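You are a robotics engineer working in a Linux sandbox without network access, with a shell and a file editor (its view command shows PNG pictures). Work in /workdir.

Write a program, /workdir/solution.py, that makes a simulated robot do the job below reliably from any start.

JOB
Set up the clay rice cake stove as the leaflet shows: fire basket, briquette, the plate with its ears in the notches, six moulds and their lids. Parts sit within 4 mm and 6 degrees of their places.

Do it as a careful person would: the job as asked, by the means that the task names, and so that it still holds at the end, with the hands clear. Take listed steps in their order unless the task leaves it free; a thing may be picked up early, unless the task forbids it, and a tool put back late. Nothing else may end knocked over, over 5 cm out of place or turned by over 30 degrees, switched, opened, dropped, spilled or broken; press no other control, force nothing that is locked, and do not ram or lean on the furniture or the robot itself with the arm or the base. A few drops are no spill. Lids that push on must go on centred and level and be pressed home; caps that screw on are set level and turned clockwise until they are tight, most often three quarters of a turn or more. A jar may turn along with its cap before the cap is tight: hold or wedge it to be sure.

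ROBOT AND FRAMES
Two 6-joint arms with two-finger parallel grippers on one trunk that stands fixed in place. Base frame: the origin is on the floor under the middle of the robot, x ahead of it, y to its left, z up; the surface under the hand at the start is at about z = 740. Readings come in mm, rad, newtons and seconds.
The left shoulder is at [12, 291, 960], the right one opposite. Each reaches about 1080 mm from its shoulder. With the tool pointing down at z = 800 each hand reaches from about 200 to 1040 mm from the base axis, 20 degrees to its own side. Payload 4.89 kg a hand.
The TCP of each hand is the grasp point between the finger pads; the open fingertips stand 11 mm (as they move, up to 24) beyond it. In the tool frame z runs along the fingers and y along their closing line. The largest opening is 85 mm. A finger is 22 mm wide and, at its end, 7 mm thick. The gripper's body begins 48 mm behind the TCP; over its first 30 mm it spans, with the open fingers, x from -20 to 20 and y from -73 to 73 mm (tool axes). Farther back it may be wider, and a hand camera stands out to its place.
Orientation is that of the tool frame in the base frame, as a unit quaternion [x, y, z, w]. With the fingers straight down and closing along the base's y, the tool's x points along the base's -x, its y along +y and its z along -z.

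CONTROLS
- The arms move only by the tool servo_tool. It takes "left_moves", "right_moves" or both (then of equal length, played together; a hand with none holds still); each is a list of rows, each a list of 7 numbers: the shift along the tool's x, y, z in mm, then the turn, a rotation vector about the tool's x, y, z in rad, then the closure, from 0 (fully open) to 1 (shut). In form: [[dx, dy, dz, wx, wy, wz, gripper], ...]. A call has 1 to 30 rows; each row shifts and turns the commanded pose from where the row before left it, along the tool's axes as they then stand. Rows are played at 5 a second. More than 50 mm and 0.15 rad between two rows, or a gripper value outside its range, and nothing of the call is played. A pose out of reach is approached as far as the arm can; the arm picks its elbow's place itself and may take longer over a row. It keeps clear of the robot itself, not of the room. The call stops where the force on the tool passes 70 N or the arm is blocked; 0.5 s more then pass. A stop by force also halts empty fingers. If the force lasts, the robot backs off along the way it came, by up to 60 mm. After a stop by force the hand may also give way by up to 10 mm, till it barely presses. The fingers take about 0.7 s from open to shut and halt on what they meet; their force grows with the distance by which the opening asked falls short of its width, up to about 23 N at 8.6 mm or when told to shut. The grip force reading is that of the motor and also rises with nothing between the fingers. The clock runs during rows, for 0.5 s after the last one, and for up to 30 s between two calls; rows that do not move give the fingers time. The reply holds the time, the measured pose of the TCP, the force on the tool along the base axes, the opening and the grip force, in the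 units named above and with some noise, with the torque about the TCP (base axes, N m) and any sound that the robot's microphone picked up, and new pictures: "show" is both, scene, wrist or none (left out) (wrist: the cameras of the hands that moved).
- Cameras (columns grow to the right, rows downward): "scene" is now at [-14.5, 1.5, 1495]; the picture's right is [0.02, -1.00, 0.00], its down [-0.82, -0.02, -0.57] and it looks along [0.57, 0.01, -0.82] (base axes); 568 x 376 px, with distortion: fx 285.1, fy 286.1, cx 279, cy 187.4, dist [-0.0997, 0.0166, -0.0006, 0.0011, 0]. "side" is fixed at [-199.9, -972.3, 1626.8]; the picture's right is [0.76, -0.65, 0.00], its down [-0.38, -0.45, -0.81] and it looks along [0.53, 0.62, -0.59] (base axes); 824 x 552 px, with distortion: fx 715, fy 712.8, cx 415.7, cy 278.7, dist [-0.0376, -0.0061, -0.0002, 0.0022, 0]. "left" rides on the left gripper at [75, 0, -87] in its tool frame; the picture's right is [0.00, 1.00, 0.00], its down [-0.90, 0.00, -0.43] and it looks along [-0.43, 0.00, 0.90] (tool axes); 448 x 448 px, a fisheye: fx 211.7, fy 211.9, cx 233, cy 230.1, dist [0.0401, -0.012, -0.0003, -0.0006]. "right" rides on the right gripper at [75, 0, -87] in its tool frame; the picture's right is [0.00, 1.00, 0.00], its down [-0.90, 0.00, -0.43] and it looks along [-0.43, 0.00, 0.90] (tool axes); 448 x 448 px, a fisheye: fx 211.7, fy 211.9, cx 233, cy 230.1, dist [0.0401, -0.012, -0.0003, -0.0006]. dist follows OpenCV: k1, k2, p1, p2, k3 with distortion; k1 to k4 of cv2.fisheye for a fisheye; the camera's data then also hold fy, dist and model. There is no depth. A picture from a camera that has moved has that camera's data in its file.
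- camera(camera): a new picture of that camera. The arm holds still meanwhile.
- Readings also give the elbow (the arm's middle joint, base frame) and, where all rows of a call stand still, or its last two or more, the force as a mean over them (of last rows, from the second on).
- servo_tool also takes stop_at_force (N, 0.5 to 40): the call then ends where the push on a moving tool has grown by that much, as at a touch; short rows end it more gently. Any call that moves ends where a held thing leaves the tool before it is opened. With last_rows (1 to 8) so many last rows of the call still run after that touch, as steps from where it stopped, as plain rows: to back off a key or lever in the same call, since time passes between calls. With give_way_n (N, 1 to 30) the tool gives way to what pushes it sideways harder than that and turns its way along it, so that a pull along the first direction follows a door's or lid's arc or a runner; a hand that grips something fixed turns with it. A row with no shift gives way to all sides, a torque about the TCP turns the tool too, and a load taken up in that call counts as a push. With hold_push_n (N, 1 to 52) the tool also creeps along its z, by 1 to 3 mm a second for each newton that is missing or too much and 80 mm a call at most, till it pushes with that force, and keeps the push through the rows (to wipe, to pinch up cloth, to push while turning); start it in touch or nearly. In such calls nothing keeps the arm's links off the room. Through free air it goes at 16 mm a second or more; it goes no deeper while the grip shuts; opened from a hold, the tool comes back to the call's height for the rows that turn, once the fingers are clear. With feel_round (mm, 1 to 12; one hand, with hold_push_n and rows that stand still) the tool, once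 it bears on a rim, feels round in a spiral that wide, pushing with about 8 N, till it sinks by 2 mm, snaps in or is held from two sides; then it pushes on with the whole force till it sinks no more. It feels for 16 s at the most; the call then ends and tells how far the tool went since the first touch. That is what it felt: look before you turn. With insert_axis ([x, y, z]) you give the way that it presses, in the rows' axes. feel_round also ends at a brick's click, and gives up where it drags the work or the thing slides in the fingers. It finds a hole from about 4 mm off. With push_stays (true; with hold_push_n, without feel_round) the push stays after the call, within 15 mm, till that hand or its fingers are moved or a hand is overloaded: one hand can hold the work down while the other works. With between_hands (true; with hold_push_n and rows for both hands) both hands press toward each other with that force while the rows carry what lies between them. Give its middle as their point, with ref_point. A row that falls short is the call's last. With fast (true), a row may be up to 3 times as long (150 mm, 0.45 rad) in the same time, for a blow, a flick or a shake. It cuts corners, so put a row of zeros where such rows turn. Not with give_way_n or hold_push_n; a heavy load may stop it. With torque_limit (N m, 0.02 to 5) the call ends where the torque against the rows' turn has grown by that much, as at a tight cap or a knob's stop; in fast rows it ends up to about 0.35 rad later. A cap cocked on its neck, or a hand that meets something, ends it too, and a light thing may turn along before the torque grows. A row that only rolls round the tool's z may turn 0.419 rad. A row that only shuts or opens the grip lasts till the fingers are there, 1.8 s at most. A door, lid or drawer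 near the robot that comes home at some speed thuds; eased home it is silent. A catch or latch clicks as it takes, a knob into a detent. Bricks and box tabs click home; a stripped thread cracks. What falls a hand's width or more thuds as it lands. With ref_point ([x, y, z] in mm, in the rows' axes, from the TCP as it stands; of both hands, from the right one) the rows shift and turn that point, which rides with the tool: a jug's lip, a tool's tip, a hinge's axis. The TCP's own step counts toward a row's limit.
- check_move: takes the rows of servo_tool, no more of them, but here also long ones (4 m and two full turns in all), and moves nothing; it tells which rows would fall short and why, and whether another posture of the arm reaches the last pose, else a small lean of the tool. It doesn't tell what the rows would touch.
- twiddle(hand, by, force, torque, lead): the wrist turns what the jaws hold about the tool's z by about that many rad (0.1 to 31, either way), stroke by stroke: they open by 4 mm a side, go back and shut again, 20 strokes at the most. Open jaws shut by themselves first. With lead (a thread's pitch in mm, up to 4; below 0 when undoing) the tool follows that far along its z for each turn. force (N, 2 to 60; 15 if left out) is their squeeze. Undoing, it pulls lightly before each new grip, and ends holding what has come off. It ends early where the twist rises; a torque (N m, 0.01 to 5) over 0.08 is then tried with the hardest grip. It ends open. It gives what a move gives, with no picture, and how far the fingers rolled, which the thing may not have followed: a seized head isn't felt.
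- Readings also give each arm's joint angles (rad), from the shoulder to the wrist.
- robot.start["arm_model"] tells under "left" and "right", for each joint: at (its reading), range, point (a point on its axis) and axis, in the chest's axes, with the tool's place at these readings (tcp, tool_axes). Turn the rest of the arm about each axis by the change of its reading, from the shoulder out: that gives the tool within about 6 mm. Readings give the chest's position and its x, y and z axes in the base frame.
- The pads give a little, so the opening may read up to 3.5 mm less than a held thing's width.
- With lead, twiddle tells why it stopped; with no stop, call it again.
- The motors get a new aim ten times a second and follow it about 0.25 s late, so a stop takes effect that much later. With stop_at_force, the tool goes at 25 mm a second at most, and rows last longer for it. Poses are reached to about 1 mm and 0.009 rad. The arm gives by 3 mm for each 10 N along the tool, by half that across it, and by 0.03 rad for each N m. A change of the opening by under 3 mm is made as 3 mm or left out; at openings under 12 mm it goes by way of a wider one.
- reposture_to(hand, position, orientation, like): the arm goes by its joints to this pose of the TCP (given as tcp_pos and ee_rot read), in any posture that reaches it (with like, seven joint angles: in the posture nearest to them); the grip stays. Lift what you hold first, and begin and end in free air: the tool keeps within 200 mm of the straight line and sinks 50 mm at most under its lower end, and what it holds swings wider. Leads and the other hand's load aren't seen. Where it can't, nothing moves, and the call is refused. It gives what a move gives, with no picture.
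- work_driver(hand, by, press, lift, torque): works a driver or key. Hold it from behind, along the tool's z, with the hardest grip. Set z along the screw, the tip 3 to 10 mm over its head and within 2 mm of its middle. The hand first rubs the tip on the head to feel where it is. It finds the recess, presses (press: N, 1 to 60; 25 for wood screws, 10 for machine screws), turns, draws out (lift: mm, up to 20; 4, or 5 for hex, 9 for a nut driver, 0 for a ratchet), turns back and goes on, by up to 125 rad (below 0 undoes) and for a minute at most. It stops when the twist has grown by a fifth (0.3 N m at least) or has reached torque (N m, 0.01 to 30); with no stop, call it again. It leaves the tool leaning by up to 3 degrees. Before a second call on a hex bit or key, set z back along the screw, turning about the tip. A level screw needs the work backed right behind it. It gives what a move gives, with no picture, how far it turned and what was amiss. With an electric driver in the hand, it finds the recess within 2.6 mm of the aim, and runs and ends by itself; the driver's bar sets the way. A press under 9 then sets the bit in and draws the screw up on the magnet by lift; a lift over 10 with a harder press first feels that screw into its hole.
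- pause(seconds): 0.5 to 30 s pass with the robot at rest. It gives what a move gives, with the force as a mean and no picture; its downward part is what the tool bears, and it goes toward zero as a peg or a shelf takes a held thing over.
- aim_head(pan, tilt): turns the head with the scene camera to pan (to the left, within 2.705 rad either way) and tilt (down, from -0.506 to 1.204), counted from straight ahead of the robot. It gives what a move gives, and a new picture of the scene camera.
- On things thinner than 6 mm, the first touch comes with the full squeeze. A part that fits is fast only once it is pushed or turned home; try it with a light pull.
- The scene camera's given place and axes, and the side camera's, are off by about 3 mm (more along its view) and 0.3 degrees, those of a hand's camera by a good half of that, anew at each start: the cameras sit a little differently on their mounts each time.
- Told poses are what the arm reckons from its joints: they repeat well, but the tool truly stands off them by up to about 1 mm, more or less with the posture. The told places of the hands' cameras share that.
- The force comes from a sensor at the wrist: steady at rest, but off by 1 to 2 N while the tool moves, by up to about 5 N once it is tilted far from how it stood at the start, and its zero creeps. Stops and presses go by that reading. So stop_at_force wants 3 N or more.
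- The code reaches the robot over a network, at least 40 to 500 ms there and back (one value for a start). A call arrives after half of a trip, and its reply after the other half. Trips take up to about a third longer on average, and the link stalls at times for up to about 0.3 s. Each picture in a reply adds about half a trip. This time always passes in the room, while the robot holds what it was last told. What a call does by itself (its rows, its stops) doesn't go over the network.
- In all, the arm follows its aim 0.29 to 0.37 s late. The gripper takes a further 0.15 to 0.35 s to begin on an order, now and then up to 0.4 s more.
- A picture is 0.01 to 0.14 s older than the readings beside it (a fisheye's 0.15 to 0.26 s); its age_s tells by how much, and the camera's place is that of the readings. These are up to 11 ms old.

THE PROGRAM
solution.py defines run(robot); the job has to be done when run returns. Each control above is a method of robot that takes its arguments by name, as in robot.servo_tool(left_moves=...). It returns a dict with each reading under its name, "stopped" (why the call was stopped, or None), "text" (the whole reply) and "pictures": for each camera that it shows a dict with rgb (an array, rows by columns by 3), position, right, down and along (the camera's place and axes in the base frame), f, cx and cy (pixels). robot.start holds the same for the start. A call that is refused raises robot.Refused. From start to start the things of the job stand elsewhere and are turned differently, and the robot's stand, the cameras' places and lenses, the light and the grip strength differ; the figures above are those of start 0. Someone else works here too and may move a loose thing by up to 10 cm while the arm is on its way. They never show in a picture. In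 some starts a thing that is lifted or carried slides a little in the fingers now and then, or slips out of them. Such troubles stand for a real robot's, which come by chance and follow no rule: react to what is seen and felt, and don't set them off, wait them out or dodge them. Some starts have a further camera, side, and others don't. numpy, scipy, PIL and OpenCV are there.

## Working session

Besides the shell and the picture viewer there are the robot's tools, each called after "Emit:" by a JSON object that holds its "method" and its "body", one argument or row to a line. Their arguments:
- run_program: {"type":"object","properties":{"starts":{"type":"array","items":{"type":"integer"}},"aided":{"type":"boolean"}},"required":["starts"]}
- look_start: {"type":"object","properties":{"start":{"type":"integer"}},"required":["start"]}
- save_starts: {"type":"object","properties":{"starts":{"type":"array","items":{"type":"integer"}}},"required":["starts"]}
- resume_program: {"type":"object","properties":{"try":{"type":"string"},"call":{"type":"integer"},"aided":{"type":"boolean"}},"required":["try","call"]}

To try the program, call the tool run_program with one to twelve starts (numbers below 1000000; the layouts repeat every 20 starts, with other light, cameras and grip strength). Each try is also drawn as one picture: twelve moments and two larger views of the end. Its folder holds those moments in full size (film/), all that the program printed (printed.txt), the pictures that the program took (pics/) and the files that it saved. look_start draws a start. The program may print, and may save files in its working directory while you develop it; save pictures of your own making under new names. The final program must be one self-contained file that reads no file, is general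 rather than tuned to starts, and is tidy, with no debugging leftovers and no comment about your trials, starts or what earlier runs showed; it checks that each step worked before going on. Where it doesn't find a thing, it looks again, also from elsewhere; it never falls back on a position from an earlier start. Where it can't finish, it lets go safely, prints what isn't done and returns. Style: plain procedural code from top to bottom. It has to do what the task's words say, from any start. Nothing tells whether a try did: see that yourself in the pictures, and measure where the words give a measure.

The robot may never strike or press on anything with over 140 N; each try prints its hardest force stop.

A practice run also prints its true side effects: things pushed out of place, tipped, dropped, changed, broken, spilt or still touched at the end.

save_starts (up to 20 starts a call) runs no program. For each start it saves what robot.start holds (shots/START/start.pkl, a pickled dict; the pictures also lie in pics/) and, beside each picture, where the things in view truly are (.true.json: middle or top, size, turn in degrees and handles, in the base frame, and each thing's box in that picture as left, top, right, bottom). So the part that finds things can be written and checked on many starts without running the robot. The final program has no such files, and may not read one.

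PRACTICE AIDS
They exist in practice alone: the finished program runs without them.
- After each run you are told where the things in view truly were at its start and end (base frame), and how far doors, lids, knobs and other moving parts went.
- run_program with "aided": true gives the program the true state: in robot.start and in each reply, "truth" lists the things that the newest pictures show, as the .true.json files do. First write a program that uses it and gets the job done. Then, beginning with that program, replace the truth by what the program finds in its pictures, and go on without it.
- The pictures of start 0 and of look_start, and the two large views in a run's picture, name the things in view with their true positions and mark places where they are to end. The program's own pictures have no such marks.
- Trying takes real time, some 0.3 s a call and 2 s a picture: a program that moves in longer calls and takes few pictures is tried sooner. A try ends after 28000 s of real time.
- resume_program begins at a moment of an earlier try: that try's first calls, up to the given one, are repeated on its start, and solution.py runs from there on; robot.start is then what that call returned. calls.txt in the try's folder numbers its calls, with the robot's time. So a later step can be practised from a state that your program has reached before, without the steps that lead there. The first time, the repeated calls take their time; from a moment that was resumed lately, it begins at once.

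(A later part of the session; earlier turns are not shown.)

```bash
cd /workdir && cat src/b_see.py
```

```text
# ---------------------------------------------------------------- pictures

CAMERA = shift(75, 0, -87) @ turn(y=-25.6) @ turn(z=90)  # a hand's camera in the tool frame


def to_pixels(view, local):
    """Pixels of points given in a camera's frame."""
    x, y, z = local[..., 0], local[..., 1], local[..., 2]
    k = view["dist"]
    if view["model"] == "fisheye":
        r = np.hypot(x, y) + 1e-9
        angle = np.minimum(np.arctan2(r, z), 1.5)
        scale = angle * np.polyval([k[3], k[2], k[1], k[0], 1], angle ** 2) / r
        u, v = x * scale, y * scale
    else:
        a, b = np.clip(x / np.maximum(z, 1), -1.6, 1.6), np.clip(y / np.maximum(z, 1), -1.6, 1.6)
        r2 = a * a + b * b
        scale = np.polyval([k[4], k[1], k[0], 1], r2)
        u = a * scale + 2 * k[2] * a * b + k[3] * (r2 + 2 * a * a)
        v = b * scale + k[2] * (r2 + 2 * b * b) + 2 * k[3] * a * b
    return np.stack([view["cx"] + view["f"] * u, view["cy"] + view["fy"] * v], -1)


def project(view, points):
    return to_pixels(view, apply(invert(view["pose"]), points))


def sight_lines(view, pixels):
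    """Directions in the base frame through pixels of a hand camera."""
    u, v = (pixels[:, 0] - view["cx"]) / view["f"], (pixels[:, 1] - view["cy"]) / view["fy"]
    k, bent = view["dist"], np.hypot(u, v) + 1e-9
    angle = bent
    for _ in range(6):
        angle = bent / np.polyval([k[3], k[2], k[1], k[0], 1], angle ** 2)
    return np.c_[u / bent * np.sin(angle), v / bent * np.sin(angle), np.cos(angle)] @ view["pose"][:3, :3].T


def sample(image, pixels):
    pixels = pixels.astype(np.float32)
    return cv2.remap(image, pixels[..., 0], pixels[..., 1], cv2.INTER_LINEAR)


def classify(rgb):
    """How much each pixel looks like wood, clay, dark clay, black or something pale.

    Brightness and hue are taken relative to the table top, which cancels exposure and colour cast.
    """
    logs = np.log(cv2.GaussianBlur(rgb, (0, 0), 0.7) + 4)
    tones = np.dstack([logs[..., 1], logs[..., 0] - logs[..., 1], logs[..., 1] - logs[..., 2]])
    woody = (tones[..., 0] > 4.2) & (np.abs(tones[..., 1] - 0.21) < 0.13) & (tones[..., 2] > 0.28)
    tones -= np.median(tones[woody], 0) if woody.sum() > 300 else np.array([5.0, 0.21, 0.45])
    ranges = np.array([[(-0.9, 0.4), (-0.04, 0.05), (-0.07, 0.2)], [(-1.6, -0.1), (0.18, 0.5), (-0.11, 0.3)],
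                       [(-2.6, -0.7), (0.04, 0.16), (-0.35, -0.2)], [(-3.5, -0.6), (-0.3, -0.1), (-0.55, -0.25)],
                       [(-0.35, 1.0), (-0.9, -0.14), (-0.9, -0.28)]], np.float32)
    excess = np.maximum(ranges[..., 0] - tones[:, :, None], 0) + np.maximum(tones[:, :, None] - ranges[..., 1], 0)
    misfit = ((excess / np.float32([0.2, 0.045, 0.07])) ** 2).sum(-1)
    odds = np.exp(-0.5 * (misfit - misfit.min(-1, keepdims=True)))
    return [np.ascontiguousarray(c) for c in np.moveaxis(odds / odds.sum(-1, keepdims=True), -1, 0)]


def make_view(picture, opening=None, mount=np.eye(4)):
    """A picture with its camera's pose, its colour classes and a mask of what the hand does not hide."""
    view = {key: picture[key] for key in ("f", "fy", "cx", "cy", "dist", "model")}
    pose = np.eye(4)
    pose[:3, :3] = Rotation.from_matrix(np.c_[picture["right"], picture["down"], picture["along"]]).as_matrix()
    pose[:3, 3] = picture["position"]
    view["pose"] = pose @ mount
    view["rgb"] = picture["rgb"].astype(np.float32)
    view["colours"] = classify(view["rgb"])
    clear = np.ones(view["rgb"].shape[:2], np.uint8)
    if opening is not None:
        rows, columns = np.indices(clear.shape)
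        clear[np.hypot(columns - view["cx"], rows - view["cy"]) > 1.12 * view["f"]] = 0
        for box in hand_boxes(opening)[:-1]:
            corners = to_pixels(view, apply(invert(CAMERA @ mount), box_points(box, 12)))
            cv2.fillConvexPoly(clear, cv2.convexHull(corners.round().astype(np.int32)), 0)
    view["clear"] = cv2.erode(clear, np.ones((5, 5), np.uint8), borderValue=0).astype(np.float32)
    return view


# ---------------------------------------------------------------- locating a part by its edges

# How far a pose may be off: three shifts and three turns.
LEVEL = (20, 20, 0.05, 0.02, 0.02, 20)
NEARLY = (3, 3, 3, 4, 4, 4)
IN_HAND = (2, 0.7, 4, 1.5, 5, 1)
ANY_POSE = (10, 10, 10, 20, 20, 20)
MOUNT = (1.5, 1.5, 2.5, 0.2, 0.2, 0.2)


def match_edges(view, kind, pose, others, reach):
    """Search across a part's predicted edges for the edges in a picture.

    Gives the part's points, the directions of search, the pixels found and how sure each one is.
    """
    eye = view["pose"][:3, 3]
    points, across, near, far = outline(kind, apply(invert(pose), eye))
    sight = apply(pose, points + 0.5 * across) - eye
    depth, behind = render(others, eye, unit(sight))
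    shown = (depth > np.linalg.norm(sight, axis=1) - 3) & ~((near == CLAY) & (far < 0) & (behind == CLAY))
    if not shown.any():
        return np.zeros((0, 3)), np.zeros((0, 2)), np.zeros((0, 2)), np.zeros(0)
    points, across, near, far = points[shown], across[shown], near[shown], np.where(far < 0, behind, far)[shown]
    pixels = project(view, apply(pose, points))
    normals = unit(project(view, apply(pose, points + 0.2 * across)) - pixels)
    steps = np.arange(-reach - 2, reach + 2.1, 0.5)
    rays = pixels[:, None] + steps[:, None] * normals[:, None]
    keep = sample(view["clear"], pixels[:, None] + np.array([-1.5, 1.5])[:, None] * normals[:, None]).min(1) > 0.99
    sideways = normals[:, None, ::-1] * [-1, 1]
    rgb = sum(sample(view["rgb"], rays + s * sideways) for s in (-1, 0, 1)) / 3
    classes = np.stack([sample(c, rays) for c in view["colours"]])
    own = classes[near, np.arange(len(points))]
    change = np.linalg.norm(rgb[:, 5:-3] - rgb[:, 3:-5], axis=-1)
    contrast = change / (rgb[:, 4:-4].mean(-1) + 25)
    likely = (0.1 + 0.9 * own[:, :-8]) * (1 - 0.75 * own[:, 8:] * (near != far)[:, None])
    score = np.sqrt(contrast) * likely * sample(view["clear"], rays)[:, 4:-4]
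    peak = (change[:, 1:-1] >= change[:, :-2]) & (change[:, 1:-1] >= change[:, 2:])
    score = score[:, 1:-1] * peak * np.exp(-0.5 * (steps[5:-5] / (1.2 * reach)) ** 2)
    best, index = score.argmax(1), np.arange(len(points))
    before, at, after = (change[index, best + k] for k in range(3))
    offset = steps[best + 5] + 0.25 * np.clip((after - before) / (2 * at - before - after + 1e-6), -1, 1)
    sure = np.clip(contrast[index, best + 1] / 0.15, 0, 1) * np.clip(score[index, best] / 0.1, 0, 1)
    return points[keep], normals[keep], (pixels + offset[:, None] * normals)[keep], sure[keep]


def nudge(values):
    return shift(*values[:3]) @ turn(*values[3:])


def fit(kind, pose, views, freedom, others=(), reaches=(10, 6, 4, 2.5, 2), frame=None, mount_freedom=None):
    """Refine a part's pose so that its edges meet those in the pictures.

    freedom holds how far the pose may be off (three shifts, three turns) in frame, by default the
    part's own. With mount_freedom the error of the camera's mount is solved for as well.
    Gives the pose, the share of its edges that were found, and the mount's error.
    """
    frame = pose @ shift(z=SHAPES[kind]["height"] / 2) if frame is None else frame
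    local = invert(frame) @ pose
    sigma = np.array([*freedom, *(mount_freedom or [])], float)
    values = np.zeros(len(sigma))

    def unpack(v):
        return frame @ nudge(v[:6]) @ local, nudge(v[6:]) if mount_freedom else np.eye(4)

    def misses(v):
        part, mount = unpack(v)
        return np.concatenate([((to_pixels(view, apply(invert(view["pose"] @ mount) @ part, points)) - found)
                                * normals).sum(1) for view, (points, normals, found, _) in zip(views, matches)])

    for reach in reaches:
        part, mount = unpack(values)
        matches = [match_edges(dict(view, pose=view["pose"] @ mount), kind, part, others, reach) for view in views]
        sure = np.concatenate([m[3] for m in matches])
        if len(sure) < 12:
            return pose, 0.0, np.eye(4)
        miss = misses(values)
        slopes = np.stack([(misses(values + 0.01 * e) - miss) / 0.01 for e in np.eye(len(values))], 1)
        step = np.zeros(len(values))
        for scale in np.array([1, 0.6, 0.4, 0.3, 0.25, 0.25]) * reach:
            weight = sure / (1 + ((miss + slopes @ step) / scale) ** 2) ** 2
            normal = slopes.T @ (slopes * weight[:, None]) + np.diag(sigma ** -2)
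            step = -np.linalg.solve(normal, slopes.T @ (weight * miss) + values / sigma ** 2)
        values = values + step
    part, mount = unpack(values)
    return part, float(np.mean(sure * np.exp(-0.5 * misses(values) ** 2))), mount


def colour_match(view, kind, pose, others=()):
    """How well the colours inside a part's outline agree with it, and how much of it is in sight."""
    eye, shape = view["pose"][:3, 3], SHAPES[kind]
    sight = unit(apply(pose, [0, 0, shape["height"] / 2]) - eye)
    across = unit(np.cross(sight, [0.6, 0.8, 0]))
    grid = np.mgrid[-1:1:30j, -1:1:30j].reshape(2, -1).T * shape["size"] * 1.2
    directions = unit(apply(pose, [0, 0, shape["height"] / 2]) + grid @ [across, np.cross(sight, across)] - eye)
    depth, colour = render([{"kind": kind, "pose": pose}], eye, directions)
    directions, depth, colour = directions[colour >= 0], depth[colour >= 0], colour[colour >= 0]
    pixels = project(view, eye + 100 * directions)[None]
    seen = (sample(view["clear"], pixels)[0] > 0.99) & (render(others, eye, directions)[0] > depth)
    if not seen.any():
        return 0.0, 0.0
    found = np.stack([sample(cv2.dilate(c, None), pixels)[0] for c in view["colours"]])[colour, np.arange(len(colour))]
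    return float(found[seen].mean()), float(seen.mean())


# ---------------------------------------------------------------- finding parts

# How a standing part looks from above: the height of its face, and rings on it with their colours.
FACES = {
    "brazier": (118, [(0, 95, [BROWN]), (115, 124, [CLAY])]),
    "plate": (10, [(0, 42, [BROWN]), (99, 109, [BROWN]), (118, 130, [WOOD, CLAY, BLACK, PALE])]),
    "basket": (22, [(0, 30, [BLACK]), (34, 45, [BLACK]), (52, 62, [WOOD, CLAY, BROWN])]),
    "briquette": (23, [(0, 18, [BLACK]), (18, 28, [BLACK]), (36, 46, [WOOD, CLAY, BROWN])]),
    "mould": (30, [(0, 20, [BROWN]), (24, 29, [CLAY]), (33, 40, [WOOD])]),
    "lid": (8, [(0, 16, [CLAY]), (16, 26, [CLAY]), (32, 39, [WOOD])]),
}


def level_grid(middle, reach, step, z):
    across = np.arange(-reach, reach + 0.1, step)
    return np.stack(np.meshgrid(middle[0] + across, middle[1] + across, [z], indexing="ij"), -1)[:, :, 0]


def likely_spots(view, kind, reach):
    """Places on the table where a picture has the colours of a standing part, the best first."""
    height, rings = FACES[kind]
    step = 5.0 if kind in ("brazier", "plate") else 2.5
    grid = level_grid(view["pose"][:3, 3], reach + 130, step, TABLE + height)
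    pixels = project(view, grid)
    clear = sample(view["clear"], pixels)
    score = np.ones(clear.shape, np.float32)
    for inner, outer, colours in rings:
        radius = np.linalg.norm(level_grid((0, 0), step * np.ceil(outer / step), step, 0), axis=-1)
        ring = ((radius >= inner) & (radius <= outer)).astype(np.float32)
        shown = cv2.filter2D(clear, -1, ring / ring.sum())
        found = cv2.filter2D(sample(sum(view["colours"][c] for c in colours), pixels) * clear, -1, ring / ring.sum())
        score *= found / np.maximum(shown, 0.6)
    peaks = (score == ndimage.maximum_filter(score, int(SHAPES[kind]["radius"] / step) * 2 + 1)) & (score > 0.15)
    peaks &= np.linalg.norm(grid[..., :2] - view["pose"][:2, 3], axis=-1) < reach
    return grid[peaks][np.argsort(-score[peaks])][:10, :2]


def best_yaw(views, kind, pose):
    """The turn of a standing plate or brazier that suits its ears or notches best."""
    if kind == "plate":
        colour = BROWN
        marks = [(x, y, PLATE_THICK, 1) for x in (-126, -118, 118, 126) for y in (-10, 0, 10)]
        marks += [(x + dx, y + dy, 5, -0.5) for x, y in hole_centres() for dx, dy in circle(14, 0, 6)[:, :2]]
    else:
        colour = CLAY
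        marks = [(x, side * y, 118, weight) for x in (-122, -119, 119, 122) for side in (-1, 1)
                 for y, weight in ((4, -1), (13, -1), (22, 1), (28, 1))]
    marks, yaws = np.array(marks, float), np.arange(-90, 90, 1.0)
    points = np.stack([apply(pose @ turn(z=yaw), marks[:, :3]) for yaw in yaws])
    score = 0
    for view in views:
        pixels = project(view, points)
        score += ((sample(view["colours"][colour], pixels) - 0.7) * sample(view["clear"], pixels)) @ marks[:, 3]
    return yaws[score.argmax()]


def new_part(kind, pose):
    """seat: where it belongs, once it sits there; views: the pictures that showed it lying askew."""
    return {"kind": kind, "pose": pose, "seat": None, "views": [], "range": np.inf, "failures": 0}


def overlap(a, b):
    """Whether two parts would take up the same room on the table."""
    room = min(SHAPES[a["kind"]]["radius"], PLATE_RADIUS) + min(SHAPES[b["kind"]]["radius"], PLATE_RADIUS)
    return apart(a["pose"], b["pose"]) < room - 8


def standing_parts(view, kinds, others=()):
    """The parts that a picture plainly shows standing on the table, the surest first."""
    found = []
    for kind in kinds:
        large = kind in ("plate", "brazier")
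        for spot in likely_spots(view, kind, min(1.35 * (view["pose"][2, 3] - TABLE), 1000)):
            pose = shift(*spot, TABLE)
            if any(overlap(new_part(kind, pose), other) for other in others):
                continue
            if large:
                pose = pose @ turn(z=best_yaw([view], kind, pose))
            pose, support, _ = fit(kind, pose, [view], LEVEL, others)
            colours, shown = colour_match(view, kind, pose, others)
            if support > 0.52 and colours > 0.78 and shown > (0.6 if large else 0.8):
                part = new_part(kind, shift(*pose[:2, 3], TABLE) @ turn(z=yaw_of(pose) * large))
                part["range"] = np.linalg.norm(pose[:3, 3] - view["pose"][:3, 3])
                found.append((support * colours ** 2, part))
    kept = []
    for _, part in sorted(found, key=lambda entry: -entry[0]):
        if not any(overlap(part, other) for other in kept):
            kept.append(part)
    return kept


def bare(view, part, others):
    """Whether a picture shows the bare table where a part should stand."""
    eye = view["pose"][:3, 3]
    points = apply(part["pose"], circle(0.3 * SHAPES[part["kind"]]["radius"], FACES[part["kind"]][0], 12)[:, :3])
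    pixels = project(view, points)[None]
    seen = (sample(view["clear"], pixels)[0] > 0.99) & np.isinf(render(others, eye, unit(points - eye))[0])
    return seen.sum() > 8 and sample(view["colours"][WOOD], pixels)[0][seen].mean() > 0.8


def odd_spots(views, kind, known, ground, middle, reach):
    """Places in space where the pictures show a part's colours that no known part accounts for."""
    grid = level_grid(middle, reach, 5.0, 0)
    heights = TABLE + np.arange(10, 200, 10)
    scores = np.zeros((len(views), len(heights)) + grid.shape[:2], np.float32)
    for score, view in zip(scores, views):
        rows, columns = np.indices(view["clear"].shape)[:, ::2, ::2]
        expected = render(known, view["pose"][:3, 3], sight_lines(view, np.c_[columns.ravel(), rows.ravel()]))[1]
        odd = sum(view["colours"][c][::2, ::2] * ~ndimage.binary_dilation(expected.reshape(rows.shape) == c, iterations=2)
                  for c in {int(c) for c in SHAPES[kind]["section"][:, 2]}) * view["clear"][::2, ::2]
        for level, z in zip(score, heights):
            level[:] = ndimage.gaussian_filter(sample(odd, project(view, grid + [0, 0, z]) / 2),
                                               SHAPES[kind]["radius"] / 12)
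    ranked = np.sort(scores, 0)
    score = ranked[-2] + 0.5 * ranked[-3:].mean(0)
    points = grid + np.c_[0 * heights, 0 * heights, heights][:, None, None]
    score[~ground_at(ground, "top", points) | (ground_at(ground, "room", points) < 5)] = 0
    candidates = score > 0.15
    points, score = points[candidates], score[candidates]
    support = np.min([points[:, 2] - TABLE] + [distance_to(part["kind"], apply(invert(part["pose"]), points))[0]
                                               for part in known], 0)
    score = score * (support > 3) * (support < SHAPES[kind]["size"])
    spots = []
    while len(spots) < 3 and score.max(initial=0) > 0:
        spots.append(points[score.argmax()])
        score = score * (np.linalg.norm(points - spots[-1], axis=1) > 1.5 * SHAPES[kind]["size"])
    return spots


def rate_pose(kind, pose, views, others, reaches):
    """Fit a part that may lie any way up; gives its pose and how well it agrees with the pictures."""
    pose, support, _ = fit(kind, pose, views, ANY_POSE, others, reaches)
    colours, shown = np.transpose([colour_match(view, kind, pose, others) for view in views])
    points = apply(pose, SHAPES[kind]["curves"][:, :3])
    gap = min([points[:, 2].min() - TABLE] + [distance_to(part["kind"], apply(invert(part["pose"]), points))[0].min()
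                                              for part in others])
    return pose, support * (colours @ shown / max(shown.sum(), 1)) ** 2 * np.exp(-0.5 * (gap / 7) ** 2)


def lying_part(kind, spot, views, others):
    """The pose, any way up, that best explains a part near a spot, and how well it does."""
    lower = shift(z=-SHAPES[kind]["height"] / 2)
    if kind == "plate":
        turns = [turn(z=yaw) for yaw in range(0, 180, 10)]
    else:
        turns = [turn(z=heading) @ turn(y=tilt) for tilt in range(0, 181 if kind in ("mould", "lid") else 91, 30)
                 for heading in np.linspace(0, 360, int(10 * np.sin(np.radians(tilt))) + 1, endpoint=False)]
    rough = [rate_pose(kind, shift(*spot) @ t @ lower, views, others, (14, 9, 5)) for t in turns]
    rough.sort(key=lambda entry: -entry[1])
    return max((rate_pose(kind, pose, views, others, (8, 5, 3, 2, 2)) for pose, _ in rough[:6]),
               key=lambda entry: entry[1])


# ---------------------------------------------------------------- the table top

MAP_MIDDLE, MAP_REACH, MAP_STEP = np.array([600.0, 0.0]), 1100.0, 5.0


def map_ground(views, parts):
    """Where the table top is, and how far each place is from the leaflet and other pale things on it."""
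    grid = level_grid(MAP_MIDDLE, MAP_REACH, MAP_STEP, TABLE)
    wood, pale, seen = np.zeros((3,) + grid.shape[:2])
    for view in views:
        pixels = project(view, grid)
        shown = sample(view["clear"], pixels) > 0.99
        shown &= np.linalg.norm(grid[..., :2] - view["pose"][:2, 3], axis=-1) < 2.5 * (view["pose"][2, 3] - TABLE)
        wood = np.maximum(wood, sample(view["colours"][WOOD], pixels) * shown)
        pale += sample(view["colours"][PALE], pixels) * shown
        seen += shown
    labels, count = ndimage.label(ndimage.binary_opening(wood > 0.7, iterations=3))
    top = filled_hull(labels == 1 + np.bincount(labels.ravel(), minlength=2)[1:].argmax())
    foreign = (pale > 0.3 * seen) & (wood < 0.5) & ndimage.binary_erosion(top, iterations=4)
    for part in parts:
        foreign &= np.linalg.norm(grid[..., :2] - part["pose"][:2, 3], axis=-1) > SHAPES[part["kind"]]["radius"]
    foreign = ndimage.binary_opening(foreign)
    labels, count = ndimage.label(ndimage.binary_dilation(foreign, iterations=3))
    labels *= foreign
    walls = np.zeros_like(top)
    walls[0, 0] = True
    for label in range(1, count + 1):
        if (labels == label).sum() > 15:
            walls |= filled_hull(labels == label)
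    return {"top": top, "inland": MAP_STEP * ndimage.distance_transform_edt(top),
            "room": MAP_STEP * (ndimage.distance_transform_edt(~walls) - ndimage.distance_transform_edt(walls))}


def filled_hull(mask):
    filled = np.zeros(mask.shape, np.uint8)
    if mask.any():
        cv2.fillConvexPoly(filled, cv2.convexHull(np.argwhere(mask)[:, ::-1].astype(np.int32)), 1)
    return filled > 0


def ground_at(ground, layer, points):
    cells = np.clip(np.round((points[..., :2] - MAP_MIDDLE + MAP_REACH) / MAP_STEP), 0, len(ground[layer]) - 1)
    return ground[layer][cells[..., 0].astype(int), cells[..., 1].astype(int)]
```

```bash
cd /workdir && cat src/c_move.py src/d_find.py
```

```text
# ---------------------------------------------------------------- moving the arms

DOWN = turn(y=180)  # the tool pointing down
FULL_OPENING = 85.2
WALL_HEIGHT = 280.0


def split(tool):
    """A tool pose as its position, its turn about the vertical and its lean."""
    upright = tool @ DOWN
    yaw = yaw_of(upright)
    return np.r_[tool[:3, 3], yaw, Rotation.from_matrix((turn(z=-yaw) @ upright)[:3, :3]).as_rotvec(degrees=True)]


def join(values):
    return shift(*values[:3]) @ turn(z=values[3]) @ turn(*values[4:]) @ DOWN


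def tool_pose(job, hand):
    pose = shift(*job["reading"][hand + "_tcp_pos"])
    pose[:3, :3] = Rotation.from_quat(job["reading"][hand + "_ee_rot"]).as_matrix()
    return pose


def opening_of(job, hand):
    return job["reading"][hand + "_opening"]


def rows_through(job, hand, poses):
    rows = []
    for before, after in zip([job["aim"][hand]] + poses, poses):
        change = invert(before) @ after
        rows.append([*change[:3, 3].tolist(), *Rotation.from_matrix(change[:3, :3]).as_rotvec().tolist(),
                     1 - job["opening"][hand] / FULL_OPENING])
    return rows


def move(job, hand, goals, step=45.0, **options):
    """Move in straight lines through poses; tells whether the tool got to the last one."""
    poses = []
    for before, after in zip([job["aim"][hand]] + goals, goals):
        a, b = split(before), split(after)
        count = max(np.linalg.norm(b[:3] - a[:3]) / step, (abs(b[3] - a[3]) + np.linalg.norm(b[4:] - a[4:])) / 8)
        poses += [join(values) for values in np.linspace(a, b, int(count) + 2)[1:]]
    if not options:
        poses += [poses[-1]] * 2
    for first in range(0, len(poses), 30):
        batch = poses[first:first + 30]
        job["reading"] = job["robot"].servo_tool(**{hand + "_moves": rows_through(job, hand, batch)}, **options)
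        job["aim"][hand] = batch[-1]
        miss = split(tool_pose(job, hand)) - split(batch[-1])
        if job["reading"]["stopped"] or np.linalg.norm(miss[:3]) > 4 or np.linalg.norm(miss[3:]) > 3:
            job["aim"][hand] = tool_pose(job, hand)
            return False
    return True


def set_fingers(job, hand, opening):
    job["opening"][hand] = opening
    job["reading"] = job["robot"].servo_tool(**{hand + "_moves": rows_through(job, hand, [job["aim"][hand]] * 2)})


def look(job, hand):
    job["reading"] = job["robot"].camera(camera=hand)
    return make_view(job["reading"]["pictures"][hand], opening_of(job, hand), job["mount"].get(hand, np.eye(4)))


def in_reach(job, hand, poses):
    """Ask the robot whether the arm can go through these poses."""
    start, first = split(job["aim"][hand]), split(poses[0])
    start[2] = first[2] = max(start[2], first[2] + 20) if np.linalg.norm(start[:2] - first[:2]) < 100 else first[2]
    rows = rows_through(job, hand, [join(values) for values in np.linspace(start, first, 4)[1:]] + poses)
    return "every row is in reach" in job["robot"].check_move(**{hand + "_moves": rows})["text"]


# ---------------------------------------------------------------- room round the hand

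def wrist_of(job, hand, tool):
    """Points along the wrist's links, and how hard the pose is for the arm: 0 when easy, inf when out of reach."""
    shoulder = job["shoulder"][hand]
    knuckle = apply(tool, [0, 0, -242])
    x, y = knuckle[:2] - shoulder[:2]
    inward = -np.sign(shoulder[1])
    heading = np.arctan2(y, x) - inward * np.arcsin(min(134 / np.hypot(x, y), 1))
    forward = np.array([np.cos(heading), np.sin(heading), 0])
    sideways = np.cross([0, 0, 1], forward)
    bend = knuckle - 100 * unit(np.cross(tool[:3, 2], sideways))
    links = [apply(tool, [0, 0, -160]), knuckle, bend, bend - 127 * inward * sideways]
    out = (bend - shoulder) @ forward
    spare = min(815 - np.hypot(out, bend[2] - shoulder[2]), out - 125)
    yaw, lean = split(tool)[3], tilt_of(tool @ DOWN)
    if spare < 0 or lean > 58 or max(abs(yaw), abs(yaw - np.degrees(heading))) > 160:
        return np.zeros((0, 3)), np.inf
    points = np.vstack([np.linspace(a, b, 4) for a, b in zip(links, links[1:])])
    return points, 0.5 * max(35 - spare, 0) + 3 * (yaw / 90) ** 2 + 0.3 * lean


@functools.cache
def hand_points(opening):
    return np.vstack([box_points(box, 4 if box[5] > -10 else 12) for box in hand_boxes(opening)])


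def gaps(job, points, parts):
    """The least distance from points to the leaflet and its like, to the table, and to each part."""
    height = points[..., 2] - TABLE
    found = [np.maximum(ground_at(job["ground"], "room", points), height - WALL_HEIGHT), height]
    for part in parts:
        shape = SHAPES[part["kind"]]
        local = apply(invert(part["pose"]), points)
        gap = np.linalg.norm(local - [0, 0, shape["height"] / 2], axis=-1) - shape["size"]
        near = gap < 80
        gap[near] = distance_to(part["kind"], local[near])[0]
        found.append(gap)
    return np.min(found, -1)


def crowding(job, hand, tool, openings, parts):
    """How little room the hand has as it comes to a pose along its fingers: inf where it would touch."""
    points = np.vstack([apply(tool, hand_points(opening)) for opening in openings]
                       + [apply(tool @ shift(z=-25), hand_points(max(openings)))])
    links, strain = wrist_of(job, hand, tool)
    if np.isinf(strain):
        return np.inf
    room = np.minimum(gaps(job, points, parts), gaps(job, links, parts) - 50)
    if room[1:].min() < 0.5:
        return np.inf
    return np.sum(3 * np.maximum(8 - room, 0) + 0.2 * np.maximum(25 - room, 0))


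def lift_needed(job, hand, tool, points):
    """How far a pose has to be raised for the hand and what it carries to pass freely."""
    links = wrist_of(job, hand, tool)[0]
    points = apply(tool, points)
    for lift in range(0, 400, 8):
        room = gaps(job, points + [0, 0, lift], job["parts"])
        room[1] -= job["headroom"]
        if room.min() > 14 and (not len(links) or gaps(job, links + [0, 0, lift], job["parts"]).min() > 60):
            break
    return lift


def travel(job, hand, goal, load=None):
    """Go to a pose clear of everything, with a load no higher than need be; tells whether the tool got there."""
    start, end = split(job["aim"][hand]), split(goal)
    points = hand_points(round(max(opening_of(job, hand), job["opening"][hand])))[::3]
    if load:
        points = np.vstack([points, apply(load["pose"], SHAPES[load["kind"]]["curves"][:, :3])])
    length = np.linalg.norm(end[:2] - start[:2])
    count = int(max(length / 25, np.abs(end[3:] - start[3:]).max() / 8)) + 2
    along = np.linspace(0, 1, count)
    routes = []
    for detour in (0, 70, 140):
        stations = start + along[:, None] * (end - start)
        stations[:, 0] -= detour * np.sin(np.pi * along)
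        if load:
            stations[:, 2] = min(start[2], end[2])
        height = stations[:, 2] + [lift_needed(job, hand, join(values), points) for values in stations]
        height[[0, -1]] = np.maximum(height[[0, -1]], (start[2], end[2]))
        height = np.maximum(height, np.r_[height[1:], 0] * (height < np.r_[height[1:], 0] - 40))
        height = (height - 1.5 * length * np.abs(along - along[:, None])).max(1)
        stations[:, 2] = np.minimum(np.maximum.accumulate(height), np.maximum.accumulate(height[::-1])[::-1])
        blocked = any(np.isinf(wrist_of(job, hand, join(values))[1]) for values in stations[1:-1])
        routes.append((stations[:, 2].max() + 0.3 * detour + 1000 * blocked, stations))
        if not blocked and (length < 150 or stations[:, 2].max() < max(start[2], end[2]) + 60):
            break
    stations = min(routes, key=lambda route: route[0])[1]
    if not load:
        stations = np.vstack([stations[:-1:2], stations[-1]])
    return move(job, hand, [join(values) for values in stations] + [goal], 35.0 if load else 49.0)


def park(job, hand):
    """Move an empty hand out of the way, to its own side."""
    side = np.sign(job["shoulder"][hand][1])
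    middle = job["parts"][0]["pose"][1, 3] if job["parts"] else 0.0
    goal = shift(480, side * max(side * middle + 450, 380), TABLE + 330) @ DOWN
    if np.linalg.norm((job["aim"][hand] - goal)[:3, 3]) > 20:
        job["opening"][hand] = FULL_OPENING
        travel(job, hand, goal)


def use(job, hand):
    job["hand"] = hand
    park(job, "left" if hand == "right" else "right")


def look_down(job, hand, spot, height, yaw=0.0):
    """A picture from above a spot, or from as near to that as the hand can get."""
    tool = shift(*spot[:2], TABLE + height) @ turn(z=yaw) @ shift(x=CAMERA[0, 3]) @ DOWN
    offset = tool[:2, 3] - job["shoulder"][hand][:2]
    tool[:2, 3] += offset * (np.clip(np.linalg.norm(offset), 320, 830) / np.linalg.norm(offset) - 1)
    tool[0, 3] = max(tool[0, 3], 280)
    job["opening"][hand] = FULL_OPENING
    travel(job, hand, shift(z=lift_needed(job, hand, tool, hand_points(FULL_OPENING))) @ tool)
    return look(job, hand)

# ---------------------------------------------------------------- keeping track of the parts

COUNT = {"basket": 1, "briquette": 1, "plate": 1, "mould": 6, "lid": 6}


def loose(job, kind=None):
    return [part for part in job["parts"] if not part["seat"] and kind in (None, part["kind"])]


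def seated(job, seat):
    return next((part for part in job["parts"] if part["seat"] == seat), None)


def all_but(job, part):
    return [other for other in job["parts"] if other is not part]


def missing(job):
    return [kind for kind, count in COUNT.items() if sum(part["kind"] == kind for part in job["parts"]) < count]


def forget(job, part):
    """Drop a part from the list, and note its last place as one to search."""
    job["parts"] = all_but(job, part)
    job["suspects"].append(part["pose"][:3, 3])


def update_parts(job, view):
    """Bring the parts that stand on the table up to date from a picture; gives those that it shows."""
    fixed = [part for part in job["parts"] if part["seat"] or part["views"]]
    kinds = [kind for kind, count in COUNT.items() if sum(part["kind"] == kind for part in fixed) < count]
    shown = []
    for new in standing_parts(view, kinds, fixed):
        place = new["pose"][:3, 3]
        if not ground_at(job["ground"], "top", place) or ground_at(job["ground"], "room", place) < 0:
            continue
        rivals = [part for part in loose(job) if not part["views"] and overlap(part, new)]
        same = [part for part in rivals if part["kind"] == new["kind"]]
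        if same:
            if new["range"] < 1.3 * same[0]["range"] or apart(new["pose"], same[0]["pose"]) > 8:
                same[0].update(pose=new["pose"], range=new["range"])
            shown.append(same[0])
        elif all(new["range"] < part["range"] for part in rivals):
            for part in rivals:
                job["parts"] = all_but(job, part)
            job["parts"].append(new)
            shown.append(new)
    for part in loose(job):
        if not part["views"] and not any(part is other for other in shown) and bare(view, part, fixed):
            forget(job, part)
    return shown


def hand_for(job, spot):
    """The hand in use if it can look at a spot, else the one nearer to it."""
    far = {hand: np.linalg.norm(spot[:2] - job["shoulder"][hand][:2]) for hand in job["shoulder"]}
    return job["hand"] if far[job["hand"]] < 780 else min(far, key=far.get)


def inspect(job, spot):
    """Look at a spot from three sides, and list the missing parts that lie near it, whichever way up.

    Gives the places farther off that are worth a look of their own.
    """
    hand = hand_for(job, spot)
    use(job, hand)
    height = 200 if np.linalg.norm(spot[:2] - job["parts"][0]["pose"][:2, 3]) < 130 else 150
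    views = [look_down(job, hand, spot + offset, height) for offset in circle(65, 0, 3)[:, :3]]
    for part in loose(job):
        if np.linalg.norm(part["pose"][:2, 3] - spot[:2]) < 160:
            pose, quality = rate_pose(part["kind"], part["pose"], views, all_but(job, part), (4, 2, 2))
            if quality < 0.3 or np.linalg.norm((pose - part["pose"])[:3, 3]) > 8:
                job["parts"] = all_but(job, part)
    farther = []
    for kind in missing(job) * 2:
        if kind not in missing(job):
            continue
        places = odd_spots(views, kind, job["parts"], job["ground"], spot, 300)
        near = [place for place in places if np.linalg.norm(place[:2] - spot[:2]) < 170]
        farther += [place for place in places if np.linalg.norm(place[:2] - spot[:2]) >= 170]
        if kind == "briquette" and seated(job, ("basket", 0)) and height == 200:
            near.append(apply(seated(job, ("basket", 0))["pose"], [0, 0, 30]))
        pose, quality = max((lying_part(kind, place, views, job["parts"]) for place in near),
                            key=lambda entry: entry[1], default=(None, 0))
        if quality > 0.3:
            part = new_part(kind, pose)
            if tilt_of(pose) < 8 and pose[2, 3] < TABLE + 4:
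                part["pose"] = shift(*pose[:2, 3], TABLE) @ turn(z=yaw_of(pose) * (kind == "plate"))
            else:
                part["views"] = views
            job["parts"].append(part)
    return farther


def search(job, kind):
    """Look where parts went missing and, while none of a kind is at hand, over the whole table."""
    for _ in range(3):
        if job["suspects"] and missing(job):
            job["suspects"] += inspect(job, job["suspects"].pop())[::-1]
    job["suspects"] = []
    if loose(job, kind):
        return
    spots = level_grid(job["parts"][0]["pose"][:2, 3], 750, 250, TABLE).reshape(-1, 3)
    spots = spots[ground_at(job["ground"], "inland", spots) > 20]
    spots = spots[ground_at(job["ground"], "room", spots) > -60]
    views = []
    for spot in sorted(spots, key=lambda spot: (spot[1] * job["shoulder"][job["hand"]][1] < 0, abs(spot[1]))):
        use(job, "left" if spot[1] > 0 else "right")
        views.append(look_down(job, job["hand"], spot, 300))
        update_parts(job, views[-1])
        if loose(job, kind):
            return
    for spot in odd_spots(views, kind, job["parts"], job["ground"], job["parts"][0]["pose"][:2, 3], 800):
        if not loose(job, kind):
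            inspect(job, spot)


# ---------------------------------------------------------------- the brazier

def spot_brazier(job, views):
    """The brazier's rough place, from these pictures or else from new ones of the head's camera."""
    for pan in (0.0, 0.5, -0.5, 0.0):
        found = [part for view in views for part in standing_parts(view, ["brazier"])]
        if found:
            return min(found, key=lambda part: part["range"])["pose"]
        for hand in job["aim"]:
            park(job, hand)
        job["reading"] = job["robot"].aim_head(pan=pan, tilt=0.95)
        views = [make_view(job["reading"]["pictures"]["scene"])] + [look(job, hand) for hand in job["aim"]]
    raise Stuck("the brazier is nowhere to be seen")


def measure_brazier(job, hand):
    """Look into the brazier with the hand turned three ways: that gives its pose and the camera's own error."""
    brazier = job["parts"][0]
    use(job, hand)
    job["mount"].pop(hand, None)
    side = np.sign(job["shoulder"][hand][1])
    for _ in range(3):
        middle = brazier["pose"][:3, 3]
        views = [look_down(job, hand, middle + [ahead, 0, 0], height, yaw)
                 for ahead, height, yaw in ((0, 215, 85 * side), (0, 215, -85 * side), (0, 215, 0), (-50, 160, 0))]
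        pose, _, _ = fit("brazier", brazier["pose"], views, LEVEL, reaches=(20, 10, 5))
        pose = pose @ turn(z=best_yaw(views, "brazier", pose))
        pose, support, mount = fit("brazier", pose, views, LEVEL, reaches=(8, 5, 3, 2, 2, 2), mount_freedom=MOUNT)
        if support > 0.6:
            brazier["pose"], job["mount"][hand] = pose, mount
            return [dict(view, pose=view["pose"] @ mount) for view in views]
        brazier["pose"] = spot_brazier(job, views)
    raise Stuck("the brazier can't be measured")


def survey(job):
    """Find the brazier, the leaflet and the loose parts."""
    start = job["robot"].start["pictures"]
    views = [make_view(start[hand], FULL_OPENING) for hand in job["aim"]]
    brazier = new_part("brazier", spot_brazier(job, views + [make_view(start["scene"])]))
    brazier["seat"] = ("brazier", 0)
    job["parts"].append(brazier)
    for hand, aside in (("left", 270), ("right", -330)):
        job["hand"] = hand
        use(job, hand)
        views.append(look_down(job, hand, brazier["pose"][:3, 3] + [-55, aside, 0], 300))
        job["ground"] = map_ground(views, job["parts"])
    for hand in ("right", "left"):
        views += measure_brazier(job, hand)
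    job["ground"] = map_ground(views, job["parts"])
    for view in views:
        update_parts(job, view)
    job["ground"] = map_ground(views, job["parts"])
    job["suspects"] = []


def follow_stove(job, view, load):
    """Check in a picture that the stove stands where it stood, and take up any small difference."""
    anchor = seated(job, ("plate", 0)) or job["parts"][0]
    pose, support, _ = fit(anchor["kind"], anchor["pose"], [view], LEVEL, all_but(job, anchor) + load, (6, 4, 2.5, 2))
    if support < 0.45:
        return False
    change = pose @ invert(anchor["pose"])
    if anchor["kind"] == "brazier":
        change = shift(*(pose - anchor["pose"])[:2, 3])
    for part in job["parts"]:
        if part["seat"]:
            part["pose"] = change @ part["pose"]
    return True


def refind_stove(job, hand):
    """Find the stove again, with all that sits in it, after it was moved."""
    brazier, plate = job["parts"][0], seated(job, ("plate", 0))
    before = brazier["pose"]
    views = [look_down(job, hand, before[:3, 3] + offset, 260) for offset in circle(50, 0, 3)[:, :3]]
    starts = [shift(*spot, TABLE) for view in views for spot in likely_spots(view, "brazier", 250)[:1]] + [before]
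    pose, support, _ = max((fit("brazier", start, views, LEVEL, reaches=(14, 8, 4, 2)) for start in starts),
                           key=lambda entry: entry[1])
    if support < 0.4:
        raise Stuck("the stove is no longer to be seen")
    pose = shift(*pose[:3, 3]) @ turn(z=yaw_of(before))
    if plate:
        above = pose @ invert(before) @ plate["pose"]
        pose = pose @ turn(z=best_yaw(views, "plate", above))
    else:
        pose = fit("brazier", pose @ turn(z=best_yaw(views, "brazier", pose)), views, LEVEL)[0]
    for part in job["parts"]:
        if part["seat"]:
            part["pose"] = pose @ invert(before) @ part["pose"]
```

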